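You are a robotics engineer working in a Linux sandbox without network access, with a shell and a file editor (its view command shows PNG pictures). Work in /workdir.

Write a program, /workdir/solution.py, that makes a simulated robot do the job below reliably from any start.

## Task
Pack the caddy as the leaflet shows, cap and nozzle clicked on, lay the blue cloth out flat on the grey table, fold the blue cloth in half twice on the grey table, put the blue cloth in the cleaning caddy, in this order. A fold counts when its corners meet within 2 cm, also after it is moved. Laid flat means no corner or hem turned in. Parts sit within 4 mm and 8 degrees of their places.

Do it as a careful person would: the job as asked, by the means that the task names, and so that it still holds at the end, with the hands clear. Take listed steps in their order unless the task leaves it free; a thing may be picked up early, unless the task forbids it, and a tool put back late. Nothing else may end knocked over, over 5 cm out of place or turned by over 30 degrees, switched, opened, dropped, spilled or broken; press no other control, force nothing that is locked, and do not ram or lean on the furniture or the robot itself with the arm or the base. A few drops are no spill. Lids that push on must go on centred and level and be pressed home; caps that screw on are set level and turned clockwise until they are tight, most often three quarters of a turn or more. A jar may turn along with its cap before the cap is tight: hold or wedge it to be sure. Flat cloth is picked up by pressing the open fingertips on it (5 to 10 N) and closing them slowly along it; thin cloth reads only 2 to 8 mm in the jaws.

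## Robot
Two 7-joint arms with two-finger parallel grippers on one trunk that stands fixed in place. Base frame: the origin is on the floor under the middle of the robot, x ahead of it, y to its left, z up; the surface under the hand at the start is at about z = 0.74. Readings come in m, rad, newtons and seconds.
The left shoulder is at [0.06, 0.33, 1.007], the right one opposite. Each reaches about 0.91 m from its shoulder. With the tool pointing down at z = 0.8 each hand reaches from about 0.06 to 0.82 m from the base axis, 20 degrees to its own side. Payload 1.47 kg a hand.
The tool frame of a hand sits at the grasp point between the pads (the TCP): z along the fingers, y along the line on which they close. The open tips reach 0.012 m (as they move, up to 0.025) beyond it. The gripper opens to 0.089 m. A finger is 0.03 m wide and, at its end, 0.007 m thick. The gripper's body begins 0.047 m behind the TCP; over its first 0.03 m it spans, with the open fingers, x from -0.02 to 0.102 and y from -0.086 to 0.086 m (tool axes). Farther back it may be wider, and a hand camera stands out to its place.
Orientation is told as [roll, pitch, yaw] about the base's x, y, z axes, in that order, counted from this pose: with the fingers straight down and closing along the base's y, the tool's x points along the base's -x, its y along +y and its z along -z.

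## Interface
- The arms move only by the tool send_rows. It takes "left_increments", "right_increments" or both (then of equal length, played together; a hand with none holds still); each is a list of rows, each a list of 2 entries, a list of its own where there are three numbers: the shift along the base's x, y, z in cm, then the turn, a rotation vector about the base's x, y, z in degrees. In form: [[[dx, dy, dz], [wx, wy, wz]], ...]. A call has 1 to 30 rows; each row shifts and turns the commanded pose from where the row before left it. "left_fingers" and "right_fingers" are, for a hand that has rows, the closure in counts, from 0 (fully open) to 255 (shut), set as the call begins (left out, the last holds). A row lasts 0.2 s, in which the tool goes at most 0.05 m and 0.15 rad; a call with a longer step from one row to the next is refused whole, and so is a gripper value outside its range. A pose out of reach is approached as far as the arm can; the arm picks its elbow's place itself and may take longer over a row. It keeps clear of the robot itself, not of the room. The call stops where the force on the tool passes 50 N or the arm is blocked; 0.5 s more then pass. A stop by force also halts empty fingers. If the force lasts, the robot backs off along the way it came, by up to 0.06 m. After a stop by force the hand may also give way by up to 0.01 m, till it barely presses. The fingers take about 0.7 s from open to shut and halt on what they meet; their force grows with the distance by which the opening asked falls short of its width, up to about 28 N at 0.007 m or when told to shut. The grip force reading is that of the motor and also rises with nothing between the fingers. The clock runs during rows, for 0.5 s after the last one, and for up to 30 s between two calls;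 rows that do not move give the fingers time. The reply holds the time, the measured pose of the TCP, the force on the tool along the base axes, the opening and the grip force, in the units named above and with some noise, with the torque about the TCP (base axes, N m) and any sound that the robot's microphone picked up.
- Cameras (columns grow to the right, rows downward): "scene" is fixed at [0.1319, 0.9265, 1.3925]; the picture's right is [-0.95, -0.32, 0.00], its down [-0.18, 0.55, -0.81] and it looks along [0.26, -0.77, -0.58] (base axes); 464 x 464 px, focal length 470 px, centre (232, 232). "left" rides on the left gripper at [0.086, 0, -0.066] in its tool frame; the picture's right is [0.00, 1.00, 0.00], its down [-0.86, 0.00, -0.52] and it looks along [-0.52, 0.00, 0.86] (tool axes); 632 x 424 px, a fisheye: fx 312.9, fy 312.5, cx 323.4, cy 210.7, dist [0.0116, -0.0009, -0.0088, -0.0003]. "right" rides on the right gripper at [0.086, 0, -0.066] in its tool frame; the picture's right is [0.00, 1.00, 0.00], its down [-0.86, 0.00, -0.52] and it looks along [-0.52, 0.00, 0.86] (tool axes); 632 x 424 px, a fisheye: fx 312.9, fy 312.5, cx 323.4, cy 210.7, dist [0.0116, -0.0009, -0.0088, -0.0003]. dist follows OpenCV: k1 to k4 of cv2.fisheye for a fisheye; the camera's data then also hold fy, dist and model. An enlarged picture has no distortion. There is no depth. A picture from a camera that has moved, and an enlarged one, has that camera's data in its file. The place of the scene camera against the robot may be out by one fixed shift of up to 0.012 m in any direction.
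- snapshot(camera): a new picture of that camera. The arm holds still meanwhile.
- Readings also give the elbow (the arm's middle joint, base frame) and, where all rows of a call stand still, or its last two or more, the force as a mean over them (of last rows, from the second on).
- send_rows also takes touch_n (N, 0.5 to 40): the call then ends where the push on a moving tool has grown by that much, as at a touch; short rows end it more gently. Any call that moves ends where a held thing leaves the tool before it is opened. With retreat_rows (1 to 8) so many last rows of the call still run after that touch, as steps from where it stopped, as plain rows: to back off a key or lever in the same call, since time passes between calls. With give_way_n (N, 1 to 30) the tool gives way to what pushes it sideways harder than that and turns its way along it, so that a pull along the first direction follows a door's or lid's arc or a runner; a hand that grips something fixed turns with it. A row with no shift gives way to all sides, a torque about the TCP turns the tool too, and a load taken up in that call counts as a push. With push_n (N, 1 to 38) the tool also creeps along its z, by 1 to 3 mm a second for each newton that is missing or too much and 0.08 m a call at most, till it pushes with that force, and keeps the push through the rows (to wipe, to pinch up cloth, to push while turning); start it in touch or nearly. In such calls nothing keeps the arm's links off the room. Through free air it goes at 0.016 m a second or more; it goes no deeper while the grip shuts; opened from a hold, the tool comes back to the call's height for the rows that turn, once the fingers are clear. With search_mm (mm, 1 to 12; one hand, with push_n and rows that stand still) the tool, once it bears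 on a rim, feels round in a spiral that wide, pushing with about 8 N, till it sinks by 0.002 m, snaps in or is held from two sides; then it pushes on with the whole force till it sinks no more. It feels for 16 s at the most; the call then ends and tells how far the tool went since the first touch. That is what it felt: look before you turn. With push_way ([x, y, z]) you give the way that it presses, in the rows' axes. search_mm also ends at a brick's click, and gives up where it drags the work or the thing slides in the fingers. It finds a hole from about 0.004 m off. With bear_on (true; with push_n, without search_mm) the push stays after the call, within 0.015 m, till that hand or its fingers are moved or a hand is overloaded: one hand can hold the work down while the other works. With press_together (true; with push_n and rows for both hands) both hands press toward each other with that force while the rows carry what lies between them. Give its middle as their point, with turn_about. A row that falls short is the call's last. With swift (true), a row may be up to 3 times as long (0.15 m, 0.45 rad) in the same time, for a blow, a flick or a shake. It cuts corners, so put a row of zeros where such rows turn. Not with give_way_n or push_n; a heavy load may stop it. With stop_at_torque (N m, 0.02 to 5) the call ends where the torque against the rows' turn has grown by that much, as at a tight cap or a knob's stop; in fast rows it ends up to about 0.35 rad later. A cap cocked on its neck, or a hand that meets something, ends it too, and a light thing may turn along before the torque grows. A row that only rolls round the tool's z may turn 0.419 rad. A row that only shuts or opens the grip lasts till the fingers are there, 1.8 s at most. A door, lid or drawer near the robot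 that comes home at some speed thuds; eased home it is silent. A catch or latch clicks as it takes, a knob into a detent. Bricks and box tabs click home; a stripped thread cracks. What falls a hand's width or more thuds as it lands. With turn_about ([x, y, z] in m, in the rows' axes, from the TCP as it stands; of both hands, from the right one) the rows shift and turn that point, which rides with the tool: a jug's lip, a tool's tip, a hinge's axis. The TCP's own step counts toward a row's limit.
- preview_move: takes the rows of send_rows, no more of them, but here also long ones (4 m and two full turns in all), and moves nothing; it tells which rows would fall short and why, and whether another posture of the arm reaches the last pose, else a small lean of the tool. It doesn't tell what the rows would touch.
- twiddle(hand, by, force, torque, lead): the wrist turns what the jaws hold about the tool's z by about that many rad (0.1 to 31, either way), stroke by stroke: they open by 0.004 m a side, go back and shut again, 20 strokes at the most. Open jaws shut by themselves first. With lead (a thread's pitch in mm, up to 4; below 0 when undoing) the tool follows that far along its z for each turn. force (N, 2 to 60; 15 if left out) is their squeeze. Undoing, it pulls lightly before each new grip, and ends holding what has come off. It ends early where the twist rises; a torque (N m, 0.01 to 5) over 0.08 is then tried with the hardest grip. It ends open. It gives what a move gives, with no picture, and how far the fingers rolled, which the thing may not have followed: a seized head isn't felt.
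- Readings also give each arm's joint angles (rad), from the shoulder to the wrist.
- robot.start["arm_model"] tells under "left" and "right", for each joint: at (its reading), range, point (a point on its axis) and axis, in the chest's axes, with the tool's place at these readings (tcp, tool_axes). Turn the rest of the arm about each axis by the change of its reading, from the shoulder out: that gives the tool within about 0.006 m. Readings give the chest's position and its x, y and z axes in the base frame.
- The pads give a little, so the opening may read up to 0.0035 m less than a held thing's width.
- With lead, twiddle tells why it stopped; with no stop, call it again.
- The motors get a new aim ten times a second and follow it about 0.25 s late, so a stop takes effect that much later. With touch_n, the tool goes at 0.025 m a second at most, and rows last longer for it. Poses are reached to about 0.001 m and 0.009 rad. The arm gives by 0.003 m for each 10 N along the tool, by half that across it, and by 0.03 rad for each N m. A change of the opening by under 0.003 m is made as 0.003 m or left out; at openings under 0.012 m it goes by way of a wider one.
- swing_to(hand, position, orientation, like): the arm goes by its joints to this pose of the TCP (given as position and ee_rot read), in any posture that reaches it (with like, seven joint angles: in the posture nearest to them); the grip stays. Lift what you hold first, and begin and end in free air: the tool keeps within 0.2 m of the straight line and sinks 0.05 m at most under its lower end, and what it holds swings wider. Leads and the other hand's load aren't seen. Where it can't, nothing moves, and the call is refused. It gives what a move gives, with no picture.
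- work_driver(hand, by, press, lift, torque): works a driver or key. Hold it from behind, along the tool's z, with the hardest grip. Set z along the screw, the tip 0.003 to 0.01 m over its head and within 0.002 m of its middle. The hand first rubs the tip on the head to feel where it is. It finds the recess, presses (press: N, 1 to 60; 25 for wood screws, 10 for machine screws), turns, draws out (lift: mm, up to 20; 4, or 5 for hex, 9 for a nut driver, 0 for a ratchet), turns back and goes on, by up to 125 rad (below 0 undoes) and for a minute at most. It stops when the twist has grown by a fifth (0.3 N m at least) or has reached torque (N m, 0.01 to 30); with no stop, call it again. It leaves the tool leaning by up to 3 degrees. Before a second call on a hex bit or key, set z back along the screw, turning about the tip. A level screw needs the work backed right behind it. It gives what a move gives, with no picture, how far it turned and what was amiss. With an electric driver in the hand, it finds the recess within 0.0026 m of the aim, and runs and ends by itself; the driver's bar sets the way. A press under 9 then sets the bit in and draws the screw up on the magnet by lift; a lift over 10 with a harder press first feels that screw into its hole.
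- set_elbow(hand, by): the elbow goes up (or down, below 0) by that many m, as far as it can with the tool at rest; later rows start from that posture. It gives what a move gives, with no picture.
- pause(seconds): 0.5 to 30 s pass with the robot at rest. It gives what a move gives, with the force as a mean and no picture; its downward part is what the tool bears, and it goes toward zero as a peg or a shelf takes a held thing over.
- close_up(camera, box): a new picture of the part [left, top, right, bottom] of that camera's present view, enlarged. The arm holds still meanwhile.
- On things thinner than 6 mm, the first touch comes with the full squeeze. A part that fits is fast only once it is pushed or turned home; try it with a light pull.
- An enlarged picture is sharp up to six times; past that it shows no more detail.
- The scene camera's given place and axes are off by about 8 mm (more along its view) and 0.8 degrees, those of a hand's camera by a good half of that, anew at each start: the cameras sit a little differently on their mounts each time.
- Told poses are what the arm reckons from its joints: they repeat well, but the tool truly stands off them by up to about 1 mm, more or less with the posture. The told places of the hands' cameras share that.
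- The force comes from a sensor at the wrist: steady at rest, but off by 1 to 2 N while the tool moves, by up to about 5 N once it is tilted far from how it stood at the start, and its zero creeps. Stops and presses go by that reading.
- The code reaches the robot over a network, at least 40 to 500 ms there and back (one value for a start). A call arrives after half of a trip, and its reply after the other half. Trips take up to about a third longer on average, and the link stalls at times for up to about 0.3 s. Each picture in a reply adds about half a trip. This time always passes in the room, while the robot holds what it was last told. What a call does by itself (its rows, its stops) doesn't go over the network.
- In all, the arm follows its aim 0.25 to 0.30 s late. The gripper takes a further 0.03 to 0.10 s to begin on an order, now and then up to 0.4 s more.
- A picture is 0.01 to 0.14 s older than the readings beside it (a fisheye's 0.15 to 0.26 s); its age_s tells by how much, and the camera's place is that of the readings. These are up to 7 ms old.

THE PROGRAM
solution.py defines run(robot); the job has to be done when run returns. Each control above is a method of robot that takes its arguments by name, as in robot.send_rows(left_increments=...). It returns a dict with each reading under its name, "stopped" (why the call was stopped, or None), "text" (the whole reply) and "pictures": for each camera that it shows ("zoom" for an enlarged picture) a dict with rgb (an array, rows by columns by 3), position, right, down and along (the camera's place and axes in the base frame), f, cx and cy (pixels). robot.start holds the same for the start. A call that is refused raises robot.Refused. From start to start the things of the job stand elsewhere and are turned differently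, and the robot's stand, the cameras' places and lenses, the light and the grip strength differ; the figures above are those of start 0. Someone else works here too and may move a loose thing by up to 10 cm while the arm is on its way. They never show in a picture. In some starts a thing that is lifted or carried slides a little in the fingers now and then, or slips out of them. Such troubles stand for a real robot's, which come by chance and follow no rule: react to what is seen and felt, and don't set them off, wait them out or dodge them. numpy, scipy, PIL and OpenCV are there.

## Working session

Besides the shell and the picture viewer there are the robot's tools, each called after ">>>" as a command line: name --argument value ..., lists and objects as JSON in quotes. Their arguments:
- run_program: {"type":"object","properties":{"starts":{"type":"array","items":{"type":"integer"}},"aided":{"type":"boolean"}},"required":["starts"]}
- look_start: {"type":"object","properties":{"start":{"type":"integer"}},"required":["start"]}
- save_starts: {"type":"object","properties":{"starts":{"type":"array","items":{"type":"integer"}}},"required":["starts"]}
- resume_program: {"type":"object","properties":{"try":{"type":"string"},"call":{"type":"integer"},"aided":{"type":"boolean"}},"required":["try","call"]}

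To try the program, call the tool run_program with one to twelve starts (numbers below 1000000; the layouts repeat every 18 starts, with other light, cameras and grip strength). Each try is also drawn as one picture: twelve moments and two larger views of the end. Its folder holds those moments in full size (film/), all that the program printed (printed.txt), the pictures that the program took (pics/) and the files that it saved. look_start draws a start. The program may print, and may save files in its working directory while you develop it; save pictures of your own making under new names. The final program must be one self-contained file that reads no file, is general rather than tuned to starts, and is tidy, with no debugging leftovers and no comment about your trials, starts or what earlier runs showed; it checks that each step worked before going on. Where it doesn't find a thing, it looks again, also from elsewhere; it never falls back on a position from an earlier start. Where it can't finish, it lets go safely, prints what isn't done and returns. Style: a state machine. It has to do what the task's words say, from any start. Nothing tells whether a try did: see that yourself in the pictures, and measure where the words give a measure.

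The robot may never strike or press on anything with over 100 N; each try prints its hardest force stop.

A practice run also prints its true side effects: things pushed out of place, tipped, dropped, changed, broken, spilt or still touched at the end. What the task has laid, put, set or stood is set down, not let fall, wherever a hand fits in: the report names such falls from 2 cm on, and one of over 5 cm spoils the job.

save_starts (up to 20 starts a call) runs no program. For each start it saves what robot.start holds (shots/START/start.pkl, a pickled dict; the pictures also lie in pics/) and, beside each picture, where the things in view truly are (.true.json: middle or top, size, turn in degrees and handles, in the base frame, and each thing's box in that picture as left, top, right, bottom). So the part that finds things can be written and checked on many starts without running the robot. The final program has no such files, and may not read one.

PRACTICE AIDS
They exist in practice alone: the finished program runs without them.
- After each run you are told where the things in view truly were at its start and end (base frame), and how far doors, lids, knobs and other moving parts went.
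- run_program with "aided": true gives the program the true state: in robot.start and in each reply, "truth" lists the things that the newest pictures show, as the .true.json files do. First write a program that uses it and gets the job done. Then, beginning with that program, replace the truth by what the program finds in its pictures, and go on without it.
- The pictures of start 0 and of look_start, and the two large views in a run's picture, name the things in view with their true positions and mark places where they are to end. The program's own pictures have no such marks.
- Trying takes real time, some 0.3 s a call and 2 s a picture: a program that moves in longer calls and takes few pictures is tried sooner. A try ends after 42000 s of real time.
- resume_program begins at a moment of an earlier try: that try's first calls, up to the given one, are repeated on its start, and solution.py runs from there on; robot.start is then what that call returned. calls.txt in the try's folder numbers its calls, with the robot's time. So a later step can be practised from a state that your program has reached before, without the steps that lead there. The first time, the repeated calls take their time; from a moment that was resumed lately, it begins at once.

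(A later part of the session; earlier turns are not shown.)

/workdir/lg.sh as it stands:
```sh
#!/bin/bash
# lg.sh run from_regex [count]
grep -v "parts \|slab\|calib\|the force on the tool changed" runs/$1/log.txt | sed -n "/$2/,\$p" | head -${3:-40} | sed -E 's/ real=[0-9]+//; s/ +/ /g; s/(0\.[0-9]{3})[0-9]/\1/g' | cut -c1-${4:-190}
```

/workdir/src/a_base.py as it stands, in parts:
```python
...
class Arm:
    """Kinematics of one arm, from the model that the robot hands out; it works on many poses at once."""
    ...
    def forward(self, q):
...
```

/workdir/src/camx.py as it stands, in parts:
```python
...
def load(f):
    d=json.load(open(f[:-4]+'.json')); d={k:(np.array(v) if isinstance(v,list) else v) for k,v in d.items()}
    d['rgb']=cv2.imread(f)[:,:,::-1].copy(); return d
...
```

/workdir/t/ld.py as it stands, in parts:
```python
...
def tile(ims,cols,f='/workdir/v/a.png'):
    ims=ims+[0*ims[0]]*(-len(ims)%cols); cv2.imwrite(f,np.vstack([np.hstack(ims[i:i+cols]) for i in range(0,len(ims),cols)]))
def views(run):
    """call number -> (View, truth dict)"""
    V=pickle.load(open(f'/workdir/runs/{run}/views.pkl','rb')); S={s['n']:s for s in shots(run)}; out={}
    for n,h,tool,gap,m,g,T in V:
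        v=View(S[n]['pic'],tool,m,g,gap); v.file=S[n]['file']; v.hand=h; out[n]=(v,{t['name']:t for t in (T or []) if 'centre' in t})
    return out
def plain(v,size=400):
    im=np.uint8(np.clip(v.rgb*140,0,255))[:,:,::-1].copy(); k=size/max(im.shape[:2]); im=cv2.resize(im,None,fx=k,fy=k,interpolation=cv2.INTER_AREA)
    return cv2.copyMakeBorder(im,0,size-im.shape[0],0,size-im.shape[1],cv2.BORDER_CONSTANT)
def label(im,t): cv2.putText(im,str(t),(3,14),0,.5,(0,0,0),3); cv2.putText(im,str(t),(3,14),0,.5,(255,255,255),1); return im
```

```bash
cd /workdir; for s in 8 15; do echo "=== $s"; ./lg.sh 023_start$s "CARRY_PART nozzle" 48 175 | grep -v "plan \|REACH_FOR"; done; echo == 14;  ./lg.sh 023_start14 "SET_PART" 14 175;  echo == 17;  ./lg.sh 023_start17 "GRASP_PART brush" 44 175 | grep -v "FIND_PART"
```

```text
=== 8
#115 t=292.1 CARRY_PART nozzle | r [0.254 0.295 0.786 ] gap 14.9
 seat True caddy s0.96 base blower s1.00 [ 0.448 -0.500 0.792] t0.1 ERR[1.4 1.7 0.5] T0
#119 t=304.3 AIM_PART nozzle | r [ 0.426 -0.583 0.87 ] gap 14.9
 held nominal nozzle s1.00 [ 0.432 -0.563 0.877] t0.3 ERR[0.1 1.7 2.4] T1 | fit nozzle s0.34 [ 0.431 -0.564 0.876] t0.3 ERR[-0.2 0.7 1.6] T1 d_tool [-0.7 0. -1.1] dang 0.1
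#120 t=304.3 SEAT_PART nozzle | r [ 0.426 -0.583 0.87 ] gap 14.9
 down 10.1 F [ 0.8 0.9 -0.6]
 #123 send_rows TEXT the right tool went since the first touch: [-0.003, 0.003, -0.002]
 press 36 {'search_mm': 5} z 0.852 F [-0.2 -2.5 9.3] gap 14.9 False [0.444, -0.498, 0.858]
#124 t=327.3 FIND_SEAT nozzle | r [ 0.441 -0.517 0.870] gap 14.9
#126 t=333.6 REPLAN_CARRY nozzle | r [ 0.406 -0.355 1.0988] gap 14.9
#126 t=333.6 CARRY_PART nozzle | r [ 0.406 -0.355 1.0988] gap 14.9
 seat True caddy s0.97 base blower s1.00 [ 0.447 -0.5 0.792] t0.1 ERR[ 34.7 136. -106.5] T73
#129 t=343.4 AIM_PART nozzle | r [ 0.424 -0.582 0.869] gap 14.9
 held nominal nozzle s1.00 [ 0.430 -0.561 0.877] t0.1 ERR[1.3 2.1 2.2] T1 | fit nozzle s0.32 [ 0.430 -0.562 0.876] t0.1 ERR[1.2 1.7 1.8] T1 d_tool [-0.3 -0. -0.4] dang 0.0
#130 t=343.4 SEAT_PART nozzle | r [ 0.424 -0.582 0.869] gap 14.9
 down 1.5 F [ 0.2 0.3 -0.1]
 press 37 {} z 0.836 F [ 2. 2.9 19.9] gap 14.9 False [0.45, -0.498, 0.841]
 press 2 {} z 0.838 F [1.1 1. 8.7] gap 14.9 False [0.448, -0.499, 0.843]
#136 t=355.3 CHECK_SEAT nozzle | r [ 0.424 -0.582 0.838] gap 34.7
 see nozzle s0.00 [ 0.419 -0.603 0.745] t100.0 ERR[-2. 2.6 -0.1] T100
 see nozzle s0.98 [ 0.420 -0.606 0.746 ] t100.0 ERR[-0.8 -0. -0. ] T100
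 see nozzle s0.97 [ 0.467 -0.627 0.745] t100.0 ERR[ 1.9 1. -0.1] T100
 see nozzle s0.96 [ 0.467 -0.627 0.746 ] t100.0 ERR[ 1.4 0.8 -0. ] T100
#148 t=389.8 GRASP_PART nozzle | r [ 0.468 -0.625 0.833] gap 88.7
#151 t=395.8 CARRY_PART nozzle | r [ 0.464 -0.633 0.767] gap 14.9
 seat True caddy s1.00 base blower s1.00 [ 0.447 -0.500 0.792] t0.1 ERR[102.7 133.9 26.5] T83
#154 t=402.4 AIM_PART nozzle | r [ 0.426 -0.582 0.861] gap 14.9
 held nominal nozzle s1.00 [ 0.431 -0.562 0.871] t0.3 ERR[0.4 1.1 1.9] T0 | fit nozzle s0.54 [ 0.431 -0.563 0.870] t0.3 ERR[0.3 0.2 0.9] T0 d_tool [-0.8 0.1 -1.1] dang 0.1
#155 t=402.4 SEAT_PART nozzle | r [ 0.426 -0.582 0.861] gap 14.9
 down -1.7 F [1. 0.7 0.1]
#158 t=408.5 FIND_SEAT nozzle | r [ 0.443 -0.518 0.873] gap 14.9
#160 t=414.8 REPLAN_CARRY nozzle | r [ 0.404 -0.354 1.0992] gap 14.9
#160 t=414.8 CARRY_PART nozzle | r [ 0.404 -0.354 1.0992] gap 14.9
 seat True caddy s0.97 base blower s1.00 [ 0.447 -0.5 0.792] t0.1 ERR[102.6 134. 26.5] T83
#163 t=424.8 AIM_PART nozzle | r [ 0.425 -0.580 0.862] gap 14.9
 held nominal nozzle s1.00 [ 0.430 -0.562 0.871] t0.1 ERR[ 0.8 -0.4 0.8] T0 | fit nozzle s0.53 [ 0.430 -0.562 0.871] t0.1 ERR[ 0.8 -0.3 0.8] T0 d_tool [-0.1 -0. 0.1] dang 0.0
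=== 15
#112 t=275.2 CARRY_PART nozzle | l [0.423 0.229 0.785] gap 14.4
#113 t=279.0 SET_PART_DOWN nozzle | l [ 0.307 -0.003 0.798] gap 14.4
 down 0.1 F [-0.3 -0.2 -0.1]
 see nozzle s1.00 [0.302 0.001 0.745] t100.0 ERR[-0.6 0.1 -0.1] T100
#121 t=301.5 GRASP_PART nozzle | r [0.301 0.000 0.832] gap 89.0
#124 t=307.3 CARRY_PART nozzle | r [ 0.307 -0.000 0.768] gap 14.4
 seat True caddy s1.00 base blower s1.00 [ 0.574 -0.492 0.791] t0.1 ERR[ 0.1 0.4 -0.5] T0
#127 t=318.1 AIM_PART nozzle | r [ 0.513 -0.553 0.867] gap 14.4
 held nominal nozzle s1.00 [ 0.528 -0.538 0.876] t0.1 ERR[0.4 0.3 0.1] T1 | fit nozzle s0.42 [ 0.527 -0.539 0.875] t0.0 ERR[-0.1 -0.2 -0.6] T1 d_tool [-0.6 -0. -0.8] dang 0.0
#128 t=318.1 SEAT_PART nozzle | r [ 0.513 -0.553 0.867] gap 14.4
 down 10.2 F [-1.8 -0.4 0.8]
 #131 send_rows TEXT the right tool went since the first touch: [-0.001, 0.005, -0.001]
 press 36 {'search_mm': 5} z 0.851 F [-3. -2.4 8.3] gap 14.4 False [0.573, -0.487, 0.859]
#132 t=340.7 FIND_SEAT nozzle | r [ 0.558 -0.505 0.867] gap 14.4
#134 t=346.9 REPLAN_CARRY nozzle | r [ 0.405 -0.425 1.0991] gap 14.4
#134 t=346.9 CARRY_PART nozzle | r [ 0.405 -0.425 1.0991] gap 14.4
 seat True caddy s1.00 base blower s1.00 [ 0.576 -0.492 0.791] t0.1 ERR[ 65.1 121.3 -102.5] T69
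 NOT ARRIVED right [ 2.1 -0.9 6.1] q [-1.025 0.942 0.103 1.566 1.227 1.85 -2.524] want [-0.950 0.940 0.000 1.5684 1.2726 1.8937 -2.5384]
#138 t=360.9 REPLAN_CARRY nozzle | r [ 0.535 -0.568 0.873] gap 14.4
#138 t=360.9 CARRY_PART nozzle | r [ 0.535 -0.568 0.873] gap 14.4
 #139 send_rows TEXT heard: snap
 seat False caddy s1.00 base blower s1.00 [ 0.576 -0.492 0.791] t0.1 ERR[ 113.1 71.3 -111.5] T77
#141 t=366.7 FIND_SEAT nozzle | r [ 0.499 -0.537 0.935 ] gap 14.4
#143 t=369.4 REPLAN_CARRY nozzle | r [ 0.405 -0.426 1.0989] gap 14.4
#143 t=369.4 CARRY_PART nozzle | r [ 0.405 -0.426 1.0989] gap 14.4
 seat False caddy s1.00 base blower s1.00 [ 0.576 -0.492 0.791] t0.1 ERR[ 113.1 69.3 -109.5] T76
#145 t=376.9 FIND_SEAT nozzle | r [ 0.499 -0.537 0.934] gap 14.4
#147 t=379.6 REPLAN_CARRY nozzle | r [ 0.405 -0.426 1.099 ] gap 14.4
#147 t=379.6 CARRY_PART nozzle | r [ 0.405 -0.426 1.099 ] gap 14.4
 seat False caddy s1.00 base blower s1.00 [ 0.576 -0.492 0.791] t0.1 ERR[ 113.1 70.3 -110.5] T76
#149 t=387.8 FIND_SEAT nozzle | r [ 0.500 -0.537 0.935] gap 14.4
#151 t=390.5 REPLAN_CARRY nozzle | r [ 0.406 -0.426 1.0984] gap 14.4
#151 t=390.5 CARRY_PART nozzle | r [ 0.406 -0.426 1.0984] gap 14.4
 seat False caddy s1.00 base blower s1.00 [ 0.576 -0.492 0.791] t0.1 ERR[ 114.1 69.3 -110.5] T75
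#153 t=398.8 FIND_SEAT nozzle | r [ 0.499 -0.537 0.935 ] gap 14.4
#155 t=401.6 REPLAN_CARRY nozzle | r [ 0.406 -0.426 1.0991] gap 14.4
#155 t=401.6 CARRY_PART nozzle | r [ 0.406 -0.426 1.0991] gap 14.4
 seat False caddy s1.00 base blower s1.00 [ 0.576 -0.492 0.791] t0.1 ERR[ 114.1 69.3 -109.5] T75
#157 t=410.3 FIND_SEAT nozzle | r [ 0.499 -0.537 0.934] gap 14.4
GIVEUP could not see where the nozzle goes
== 14
#20 t=47.4 SET_PART_DOWN spray | l [ 0.363 -0.098 0.798] gap 35.1
 down 0.3 F [ 0.1 -0.1 0.3]
#24 t=54.5 REACH_FOR_PART spray | l [ 0.362 -0.098 0.843] gap 55.9
 plan left g70/52 0.83: az209 ln-20 c0.07 o56 > az270 ln70 c0.41 o56 FINAL
 see spray s0.00 [ 0.361 -0.100 0.758] t90.0 ERR[ 2.7 0.2 -0.7] T90
 plan left g70/52 0.81: az209 ln-20 c0.07 o56 > az270 ln70 c0.41 o56 FINAL
#27 t=56.9 REACH_FOR_PART spray | l [ 0.338 -0.113 0.832] gap 88.8
 plan left g70/52 0.81: az209 ln-20 c0.07 o56 > az270 ln70 c0.41 o56 FINAL
 see None
#29 t=56.9 FIND_PART spray | l [ 0.338 -0.113 0.832] gap 88.8
 change_posture left [ 0.300 -0.000 1.0199] [ 1.136 -0.408 0.035 2.4 -0.579 1.005 1.452]
#33 t=69.3 REACH_FOR_PART spray | l [0.300 0.000 1.0594] gap 88.8
 plan left g-90/50 2.09: az29 ln0 c0.00 o56 > az29 ln0 c0.00 o56 @0.30,-0.13
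 see None
== 17
#32 t=78.3 GRASP_PART brush | r [0.323 0.265 0.860] gap 88.4
#35 t=85.3 CARRY_PART brush | r [0.365 0.267 0.810] gap 16.8
#36 t=91.6 AIM_PART brush | r [ 0.327 -0.430 0.905] gap 16.8
 held nominal brush s1.00 [ 0.325 -0.438 0.897 ] t0.3 ERR[0.1 0.8 0. ] T0 | fit brush s0.62 [ 0.325 -0.438 0.885] t6.3 ERR[ -0. 0.3 -11.1] T0 d_tool [-6.5 -0.1 9.1] dang 6.1
 seat True caddy s0.99 hole ERR[-0.4 1.3 -0.1]
#37 t=91.6 SEAT_PART brush | r [ 0.327 -0.430 0.905] gap 16.8
 down 13.3 F [-0.2 0. 0.3]
 press 5 {} z 0.835 F [-1.9 -0.1 6.1] gap 16.8 False [0.316, -0.479, 0.826]
#42 t=101.2 CHECK_SEAT brush | r [ 0.326 -0.437 0.898] gap 35.6
#44 t=102.6 REACH_FOR_PART brush | r [ 0.326 -0.437 0.898] gap 88.8
 plan right g38/54 0.32: az240 ln37 c0.14 o36 > az240 ln38 c0.13 o36 FINAL
 see None
#53 t=126.3 REACH_FOR_PART brush | r [ 0.539 -0.149 1.0596] gap 88.8
 plan right g72/60 1.68: az315 ln-15 c0.19 o36 > az225 ln72 c0.67 o36 FINAL
 see brush s0.59 [ 0.534 -0.389 0.755] t88.0 ERR[ 2.6 -1.4 0.4] T88
 plan right g72/60 1.61: az321 ln-15 c0.19 o36 > az225 ln72 c0.67 o36 FINAL
#55 t=138.9 GRASP_PART brush | r [ 0.551 -0.4 0.838] gap 88.8
#58 t=146.1 CARRY_PART brush | r [ 0.541 -0.394 0.775] gap 17.2
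 #59 send_rows STOP stopped in row 19 (right hand): the held thing left the tool; the commanded pose is now the measured one
 NOT ARRIVED right [ 37.8 16.1 -19.4] q [ 0.81 0.073 -0.949 2.339 -0.04 1.035 1.789] want [-0.092 -0.140 0. 2.4981 -0.311 1.035 2.4582]
#59 t=150.6 PART_DROPPED brush | r [ 0.417 -0.396 0.845] gap 0.0
#61 t=156.8 REACH_FOR_PART brush | r [ 0.379 -0.4 1.0588] gap 88.8
 plan right g72/60 2.29: az255 ln-15 c0.69 o25 > az225 ln72 c0.67 o36 FINAL
 see brush s0.00 [ 0.396 -0.373 0.755] t88.0 ERR[ 2.2 4. -15.6] T107
 plan right g72/60 2.22: az258 ln-16 c0.69 o25 > az225 ln72 c0.67 o36 FINAL
#64 t=166.2 REACH_FOR_PART brush | r [ 0.389 -0.400 0.838] gap 88.8
 plan right g72/60 2.22: az258 ln-16 c0.69 o25 > az225 ln72 c0.67 o36 FINAL
 see brush s0.59 [ 0.393 -0.381 0.768] t98.0 ERR[-0.5 -4.6 -2.1] T107
 plan right g88/60 1.80: az259 ln-9 c0.03 o36 > az360 ln88 c1.40 o36 FINAL
#66 t=171.9 GRASP_PART brush | r [ 0.391 -0.398 0.839] gap 88.8
#69 t=179.1 CARRY_PART brush | r [ 0.392 -0.387 0.785] gap 17.2
 seat True caddy s1.00 hole ERR[ 0.1 1.4 -0.1]
 change_posture right [ 0.42 -0.250 1.0199] [ 0.396 -0.93 -0.044 3.103 -2.524 0.679 2.611]
 #75 send_rows TEXT right hand out of reach, approached as far as the arm can: row 10 (row 10: the arm would meet the robot's body; short by 0.018 m and 0.14 rad) | the right 
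 NOT ARRIVED right [-96.9 159.8 230.5] q [-3.011 -1.613 0.965 2.632 -0.332 2.525 1.34 ] want [-2.0071 0.210 -0. 3.0005 1.1379 1.508 3.0785]
#75 t=203.3 PART_DROPPED brush | r [ 0.137 -0.316 1.0819] gap 19.2
 #76 send_rows TEXT the right upper arm leant on something, up to 15 N | heard: thud, thud
#91 t=264.2 REACH_FOR_PART brush | r [ 0.250 -0.64 1.0209] gap 88.8
 plan NO PLAN
 see None
```

```bash
cd /workdir; for s in 1 9 10 16; do echo "=== $s"; ./lg.sh 023_start$s "AIM_PART nozzle" 12 175 | grep -v "NOTE_PACKED\|NEXT_PART\|SEAT_PART\|CHECK_SEAT"; done; grep -h "leant\|thud" runs/023_*/log.txt | cut -c1-140 | head -20; for s in 1 4 5 8 9 10 12 13 15 16; do echo -n "$s: "; sed -n '/AIM_PART cap/,/NEXT_PART cap/p' runs/023_start$s/log.txt | grep "down\|press \|snap" | sed -E 's/ +/ /g; s/ F \[[^]]*\]//; s/gap [0-9.]+//; s/\[.*//; s/#[0-9]+ send_rows TEXT//' | tr '\n' ';' | cut -c1-330; echo; done
```

```text
=== 1
#125 t=308.5 AIM_PART nozzle | r [ 0.454 -0.547 0.858] gap 14.4
 held nominal nozzle s1.00 [ 0.459 -0.529 0.869] t0.4 ERR[ 0.4 -0.3 -0.6] T1 | fit nozzle s0.49 [ 0.459 -0.529 0.869 ] t0.4 ERR[ 0.4 -0.3 -1. ] T1 d_tool [-0.3 0. -0.1] dang 0
 down 10.8 F [-4.3 -0.3 -1.5]
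 #129 send_rows STOP stopped in row 3 (right hand): the arm was blocked (hand on something outside); the commanded pose is now the 
 #129 send_rows TEXT the right tool went since the first touch: [0.001, -0.000, -0.010] | the right wrist leant on something, up to 63 N | heard: snap | hardest press of base,
 press 36 {'search_mm': 5} z 0.840 F [-6.3 1.4 1.7] gap 14.4 True [0.477, -0.469, 0.853]
 #130 send_rows TEXT the right wrist leant on something, up to 18 N | hardest press of base, trunk or arm so far: 60 N
 press 2 {} z 0.840 F [-4.9 0.3 0.9] gap 14.4 True [0.477, -0.469, 0.853]
 #131 send_rows TEXT the right wrist leant on something, up to 15 N | hardest press of base, trunk or arm so far: 60 N
 #132 send_rows STOP stopped in row 2 (right hand): the arm was blocked; the commanded pose is now the measured one
 #132 send_rows TEXT the right wrist leant on something, up to 31 N | hardest press of base, trunk or arm so far: 60 N
=== 9
#109 t=236.3 AIM_PART nozzle | l [ 0.439 -0.236 0.875] gap 14.8
 held nominal nozzle s1.00 [ 0.428 -0.255 0.882] t0.0 ERR[ 0.2 -0.6 -1.8] T0 | fit nozzle s0.26 [ 0.427 -0.256 0.882] t0.1 ERR[-0.2 -1.5 -1.1] T0 d_tool [ 0.8 -0.1 1. ] dang 0
 down 9.0 F [0.4 0. 1.4]
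 #113 send_rows STOP stopped in row 3 (left hand): it sank and bears again, or is held from two sides; the commanded pose is now th
 #113 send_rows TEXT the left tool went since the first touch: [0.000, 0.001, -0.021] | heard: snap
 press 36 {'search_mm': 5} z 0.832 F [-0.1 2.6 4.3] gap 14.8 True [0.396, -0.308, 0.845]
 press 2 {} z 0.835 F [0. 2.3 4. ] gap 14.8 True [0.397, -0.308, 0.847]
 seated True nozzle s1.00 [ 0.392 -0.316 0.851] t0.1 ERR[-2. -4.4 -1.3] T0 off [-1.3 0.5 -0.6]
=== 10
#126 t=291.2 AIM_PART nozzle | l [ 0.524 -0.288 0.868] gap 14.4
 held nominal nozzle s1.00 [ 0.524 -0.309 0.877] t0.1 ERR[-0.3 0.1 -0.9] T1 | fit nozzle s0.33 [ 0.524 -0.310 0.877] t0.2 ERR[-0.3 -0.9 -0.1] T1 d_tool [0.7 0. 1.1] dang 0.1
 down 7.1 F [-0.9 0.5 1.1]
 #130 send_rows TEXT the left tool went since the first touch: [-0.006, -0.001, -0.002]
 press 36 {'search_mm': 5} z 0.847 F [1.2 0.1 8.8] gap 14.4 False [0.519, -0.376, 0.857]
 #131 send_rows TEXT heard: snap
 press 37 {} z 0.843 F [ 3.1 2.5 27.8] gap 14.4 True [0.524, -0.375, 0.854]
 press 2 {} z 0.843 F [ 2.4 1.4 11. ] gap 14.4 True [0.52, -0.376, 0.853]
 seated True nozzle s0.86 [ 0.526 -0.380 0.851] t1.0 ERR[-0.1 -4.5 -1.5] T2 off [ 0.1 1.1 -1.1]
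=== 16
#111 t=260.6 AIM_PART nozzle | r [ 0.480 -0.376 0.867] gap 14.4
 held nominal nozzle s1.00 [ 0.470 -0.357 0.876] t0.0 ERR[-0.6 0.1 1.2] T2 | fit nozzle s0.28 [ 0.470 -0.358 0.875] t0.1 ERR[-0.3 -0.3 0.5] T2 d_tool [-0.7 0. -0.6] dang 0.0
 down 9.9 F [-0.7 -0.3 -0.8]
 #115 send_rows TEXT the right tool went since the first touch: [-0.004, 0.001, -0.002]
 press 36 {'search_mm': 5} z 0.848 F [ 1.8 -2.2 7.3] gap 14.4 False [0.434, -0.3, 0.857]
 #116 send_rows TEXT heard: snap
 press 37 {} z 0.839 F [ 3.4 -1.9 21.4] gap 14.9 True [0.434, -0.297, 0.849]
 press 2 {} z 0.841 F [2.9 0.8 7.1] gap 14.9 True [0.433, -0.298, 0.85]
 seated True nozzle s0.89 [ 0.437 -0.301 0.850] t0.4 ERR[-1.3 0. -2.2] T0 off [ 0. 1.3 -1. ]
   #129 send_rows TEXT the right tool went since the first touch: [0.001, -0.0008, -0.0109] | the right wrist leant on something, up to 63 N
   #130 send_rows TEXT the right wrist leant on something, up to 18 N | hardest press of base, trunk or arm so far: 60 N
   #131 send_rows TEXT the right wrist leant on something, up to 15 N | hardest press of base, trunk or arm so far: 60 N
   #132 send_rows TEXT the right wrist leant on something, up to 31 N | hardest press of base, trunk or arm so far: 60 N
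   #75 send_rows TEXT right hand out of reach, approached as far as the arm can: row 10 (row 10: the arm would meet the robot's body; short 
   #76 send_rows TEXT the right upper arm leant on something, up to 15 N | heard: thud, thud
   #151 send_rows TEXT the left tool went since the first touch: [0.0019, -0.0069, -0.0066] | the left wrist leant on something, up to 58 N 
   #152 send_rows TEXT the left wrist leant on something, up to 51 N | hardest press of base, trunk or arm so far: 57 N
   #153 send_rows TEXT the left wrist leant on something, up to 11 N | hardest press of base, trunk or arm so far: 57 N
   #154 send_rows TEXT the left wrist leant on something, up to 13 N | hardest press of base, trunk or arm so far: 57 N
   #155 send_rows TEXT the left wrist leant on something, up to 17 N | hardest press of base, trunk or arm so far: 57 N
   #156 send_rows TEXT the left wrist leant on something, up to 12 N | hardest press of base, trunk or arm so far: 57 N
   #158 send_rows TEXT the left wrist leant on something, up to 12 N | hardest press of base, trunk or arm so far: 57 N
   #95 send_rows TEXT heard: thud, thud
1:  down 10.6; press 37 {} z 0.8630  False ; press 2 {} z 0.8633  False ; down 2.8;  heard: snap; press 38 {} z 0.8824  True ;

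4:  down 12.9; press 37 {} z 0.8515  False ; press 2 {} z 0.8517  False ; down 3.4;  heard: snap; press 38 {} z 0.8823  True ;

5:  down 1.6;  heard: snap; press 37 {} z 0.8570  True ; press 2 {} z 0.8570  True ;

8:  down 10.9;  heard: snap; press 37 {} z 0.8522  True ; press 2 {} z 0.8522  True ;

9:  down 5.8;  heard: snap; press 37 {} z 0.8453  True ; press 2 {} z 0.8455  True ;

10:  down 1.6;  heard: snap; press 37 {} z 0.8434  True ; press 2 {} z 0.8437  True ;

12:  down 10.6; press 37 {} z 0.8739  False ; press 2 {} z 0.8652  False ; down 4.8;  heard: snap; press 38 {} z 0.8815  True ;

13:  down 1.9;  heard: snap; press 37 {} z 0.8594  True ; press 2 {} z 0.8596  True ;

15:  down 1.5; press 37 {} z 0.8519  False ; press 2 {} z 0.8523  False ; down 3.0;  heard: snap; press 38 {} z 0.8820  True ;

16:  down 1.1;  heard: snap; press 37 {} z 0.8583  True ; press 2 {} z 0.8581  True ;
```

```bash
cd /workdir; cat > t/q5.py <<'E'
exec(open('/workdir/t/ld.py').read())
for st,n,h in((1,129,'right'),(1,130,'right'),(4,151,'left'),(4,153,'left'),(8,133,'right'),(9,113,'left'),(10,131,'left'),(16,116,'right'),(15,131,'right')):
    start=pickle.load(open(f'shots/{st}/start.pkl','rb')); arm=Arm(start,h)
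    c=[c for c in pickle.load(open(f'runs/023_start{st}/calls.pkl','rb')) if c[0]==n][0][3]; q=np.array(c[h+'_joint angles'])
    tcp,R,P,A=[a[0] for a in arm.forward(q[None])]
    print(st,n,'leant' in c['text'],'q',q.round(2),'tcp',tcp.round(3),'J4',P[3].round(3),'J5',P[4].round(3),'J6',P[5].round(3),'ax6',A[5].round(2),'J7',P[6].round(3))
print((P-tcp)@R)
for c in pickle.load(open('runs/023_start17/calls.pkl','rb')):
    if 69<=c[0]<=76 and 'right_position' in c[3]: print(c[0],c[1],c[3]['right_position'],np.round(c[3]['right_joint angles'],2),c[3]['right_finger_gap'],len(c[2].get('right_increments',[])),c[2].get('like') and np.round(c[2]['like'],2))
E
python3 t/q5.py; cat t/pl.py; ./lg.sh 023_start17 "SEAT_PART brush" 1; ls runs/023_start17/pics | head -30 | tr '\n' ' '
```

```text
1 129 True q [-0.8   1.04 -0.12  1.6   1.16  2.16 -2.75] tcp [ 0.473 -0.486  0.84 ] J4 [ 0.251 -0.534  1.109] J5 [ 0.381 -0.728  0.846] J6 [ 0.381 -0.728  0.846] ax6 [ 0.86 -0.32  0.39] J7 [ 0.438 -0.627  0.803]
1 130 True q [-0.8   1.04 -0.12  1.61  1.16  2.16 -2.75] tcp [ 0.473 -0.487  0.84 ] J4 [ 0.25  -0.535  1.109] J5 [ 0.38  -0.728  0.846] J6 [ 0.38  -0.728  0.846] ax6 [ 0.86 -0.32  0.39] J7 [ 0.437 -0.627  0.803]
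4 151 True q [ 0.78  1.33  0.13  0.96  1.61  1.57 -2.35] tcp [ 0.322 -0.341  0.847] J4 [0.265 0.116 1.026] J5 [ 0.46  -0.123  0.858] J6 [ 0.46  -0.123  0.858] ax6 [-0.55  0.39 -0.74] J7 [ 0.427 -0.237  0.824]
4 153 True q [ 0.78  1.39  0.14  0.86  1.59  1.57 -2.35] tcp [ 0.329 -0.347  0.848] J4 [0.265 0.115 1.009] J5 [ 0.467 -0.129  0.856] J6 [ 0.467 -0.129  0.856] ax6 [-0.53  0.36 -0.77] J7 [ 0.434 -0.243  0.824]
8 133 False q [-0.94  0.95 -0.04  1.65  1.    2.02 -2.72] tcp [ 0.446 -0.518  0.836] J4 [ 0.217 -0.548  1.135] J5 [ 0.35  -0.753  0.882] J6 [ 0.35  -0.753  0.882] ax6 [ 0.87 -0.27  0.42] J7 [ 0.407 -0.662  0.823]
9 113 False q [ 0.19  1.54  1.01  1.19  0.83  1.04 -2.31] tcp [ 0.408 -0.292  0.833] J4 [0.34  0.231 0.988] J5 [ 0.494 -0.049  0.842] J6 [ 0.494 -0.049  0.842] ax6 [-0.63  0.25 -0.74] J7 [ 0.486 -0.167  0.808]
10 131 False q [ 0.28  1.74  1.42  1.02  0.85  0.43 -2.5 ] tcp [ 0.524 -0.355  0.843] J4 [0.323 0.202 0.951] J5 [ 0.481 -0.102  0.872] J6 [ 0.481 -0.102  0.872] ax6 [-0.8  -0.07 -0.6 ] J7 [ 0.525 -0.206  0.824]
16 116 False q [-0.73  1.05  0.39  1.56  0.57  2.   -2.57] tcp [ 0.445 -0.317  0.84 ] J4 [ 0.281 -0.501  1.11 ] J5 [ 0.538 -0.555  0.877] J6 [ 0.538 -0.555  0.877] ax6 [0.74 0.37 0.55] J7 [ 0.521 -0.445  0.824]
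15 131 False q [-0.7   0.78 -0.15  1.98  1.63  1.77 -2.75] tcp [ 0.559 -0.502  0.85 ] J4 [ 0.241 -0.492  1.18 ] J5 [ 0.359 -0.66   0.895] J6 [ 0.359 -0.66   0.895] ax6 [ 0.62 -0.68  0.39] J7 [ 0.453 -0.608  0.835]
[[ 0.1833 -0.4728 -0.2135]
 [ 0.1833 -0.4728 -0.2135]
 [ 0.3875 -0.2664 -0.1741]
 [ 0.3516 -0.2292 -0.1826]
 [ 0.0702 -0.029  -0.2468]
 [ 0.0702 -0.029  -0.2468]
 [-0.      0.0001 -0.1498]]
69 send_rows [0.3924, -0.3871, 0.7856] [ 0.79 -0.09 -1.04  2.71  0.21  0.49  1.32] 0.0172 1 None
70 send_rows [0.2293, -0.4756, 0.8649] [-0.3  -1.54 -1.03  3.14 -0.93  1.2  -0.32] 0.0172 27 None
72 send_rows [0.2299, -0.4754, 1.0205] [ 0.02 -1.48 -0.54  2.74 -0.5   1.48 -0.18] 0.0172 4 None
73 swing_to [0.42, -0.2506, 1.0199] [ 0.4  -0.93 -0.04  3.1  -2.52  0.68  2.61] 0.0172 0 [ 0.36 -0.93 -0.    3.1  -2.53  0.66  2.64]
74 send_rows [0.0334, -0.3994, 1.1149] [-0.81 -0.79 -0.09  2.35 -0.27  2.43  2.75] 0.0172 30 None
75 send_rows [0.1372, -0.3161, 1.0819] [-3.01 -1.61  0.96  2.63 -0.33  2.52  1.34] 0.0192 24 None
76 send_rows [0.1744, -0.5103, 1.0663] [-1.32 -1.17  0.35  2.58  0.07  1.49  0.07] 0.0888 30 None
exec(open('/workdir/t/ld.py').read())
SH=np.array([[.06,.33,1],[.06,-.33,1]])
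class Rb: start=pickle.load(open('/workdir/shots/0/start.pkl','rb'))
def desc(h): return 'az%d ln%d c%.2f%s'%(np.degrees(azimuth_of(np.cross(UP,-h.R[:,1])))%360,np.degrees(np.arctan2(h.R[2,0],-h.R[2,2])),h.cost,'' if h.opening-.015>t.grip.width(part) else ' TIGHT')
for st in [int(a) for a in sys.argv[1:]] or (1,2,4,5,6,8,9,10,11,12,14,16):
    S,T=load20(st); f=f'/workdir/t/room{st}.pkl'; room=Room(SH)
    if not os.path.exists(f):
        for slab,vs in((CADDY,(S[1],S[3])),(BOARD,(S[0],S[2]))):
            room.slabs[slab]=max((fit_slab(spot_slab(slab,s['view'],room),s['view'],s['view'].fingers) for s in vs),key=lambda l:l.score)
        for s in S[:4]: room.see_cloth(s['view'])
        P={}
        for n,vs in partviews(S).items():
            c=np.array(T[n]['centre']); p=max((pin_down(m,s['view'],room) for s in vs for m in spot(PN[n],s['view'],room,near=c)[:2]),key=lambda p:p.score-50*np.linalg.norm(p.centre-c)); P[n]=(p.centre,p.axis)
        pickle.dump(([(l.centre,l.yaw) for l in room.slabs.values()],room.cloth,P),open(f,'wb'))
    L,room.cloth,P=pickle.load(open(f,'rb')); room.slabs={s:Laid(s,*l) for s,l in zip((CADDY,BOARD),L)}; room.parts={PN[n]:Placed(PN[n],*v) for n,v in P.items()}
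    b=Body(Rb); print('layout',st)
    for part in PARTS:
        t0=time.time(); pl=Planner(b,room,part); placed=room.parts[part]; line='  %s t%d'%(part.name,np.degrees(placed.tilt))
        for k in range(3):
            t=pl.plan(placed,1-k/2)
            if t is None: line+=' NO PLAN'; break
            line+=' || %s g%d %.2f: %s > %s'%(t.hand[0],np.degrees(t.grip.slant),t.cost,desc(t.pick),desc(t.place))+('' if t.final else ' @%.2f,%.2f'%tuple(t.target.centre[:2]))
            if t.final: break
            placed=t.target
        print(line,'%.1fs'%(time.time()-t0)); room.parts[part]=pl.seat; room.packed.add(part)
#37 t=91.6 SEAT_PART brush | r [ 0.327 -0.430 0.905] gap 16.8
000_left.json 000_left.png 000_right.json 000_right.png 000_scene.json 000_scene.png 003_left.json 003_left.png 004_zoom.json 004_zoom.png 005_zoom.json 005_zoom.png 006_right.json 006_right.png 007_zoom.json 007_zoom.png 008_zoom.json 008_zoom.png 011_left.json 011_left.png 012_right.json 012_right.png 017_zoom.json 017_zoom.png 024_zoom.json 024_zoom.png 026_zoom.json 026_zoom.png 035_zoom.json 035_zoom.png 
```

```bash
cd /workdir; cat > t/q6.py <<'E'
exec(open('/workdir/t/ld.py').read())
ims=[]
for st,ns in ((17,(37,44)),(14,(25,26)),(12,(129,130)),(13,(93,)),(5,(91,)),(8,(128,)),(15,(126,128,137))):
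    V=views(f'023_start{st}')
    for n in ns:
        k=min(V,key=lambda k:abs(k-n)); ims.append(label(plain(V[k][0],380),f'{st} #{k}'))
tile(ims,4)
E
python3 t/q6.py
```

```text
(no output)
```

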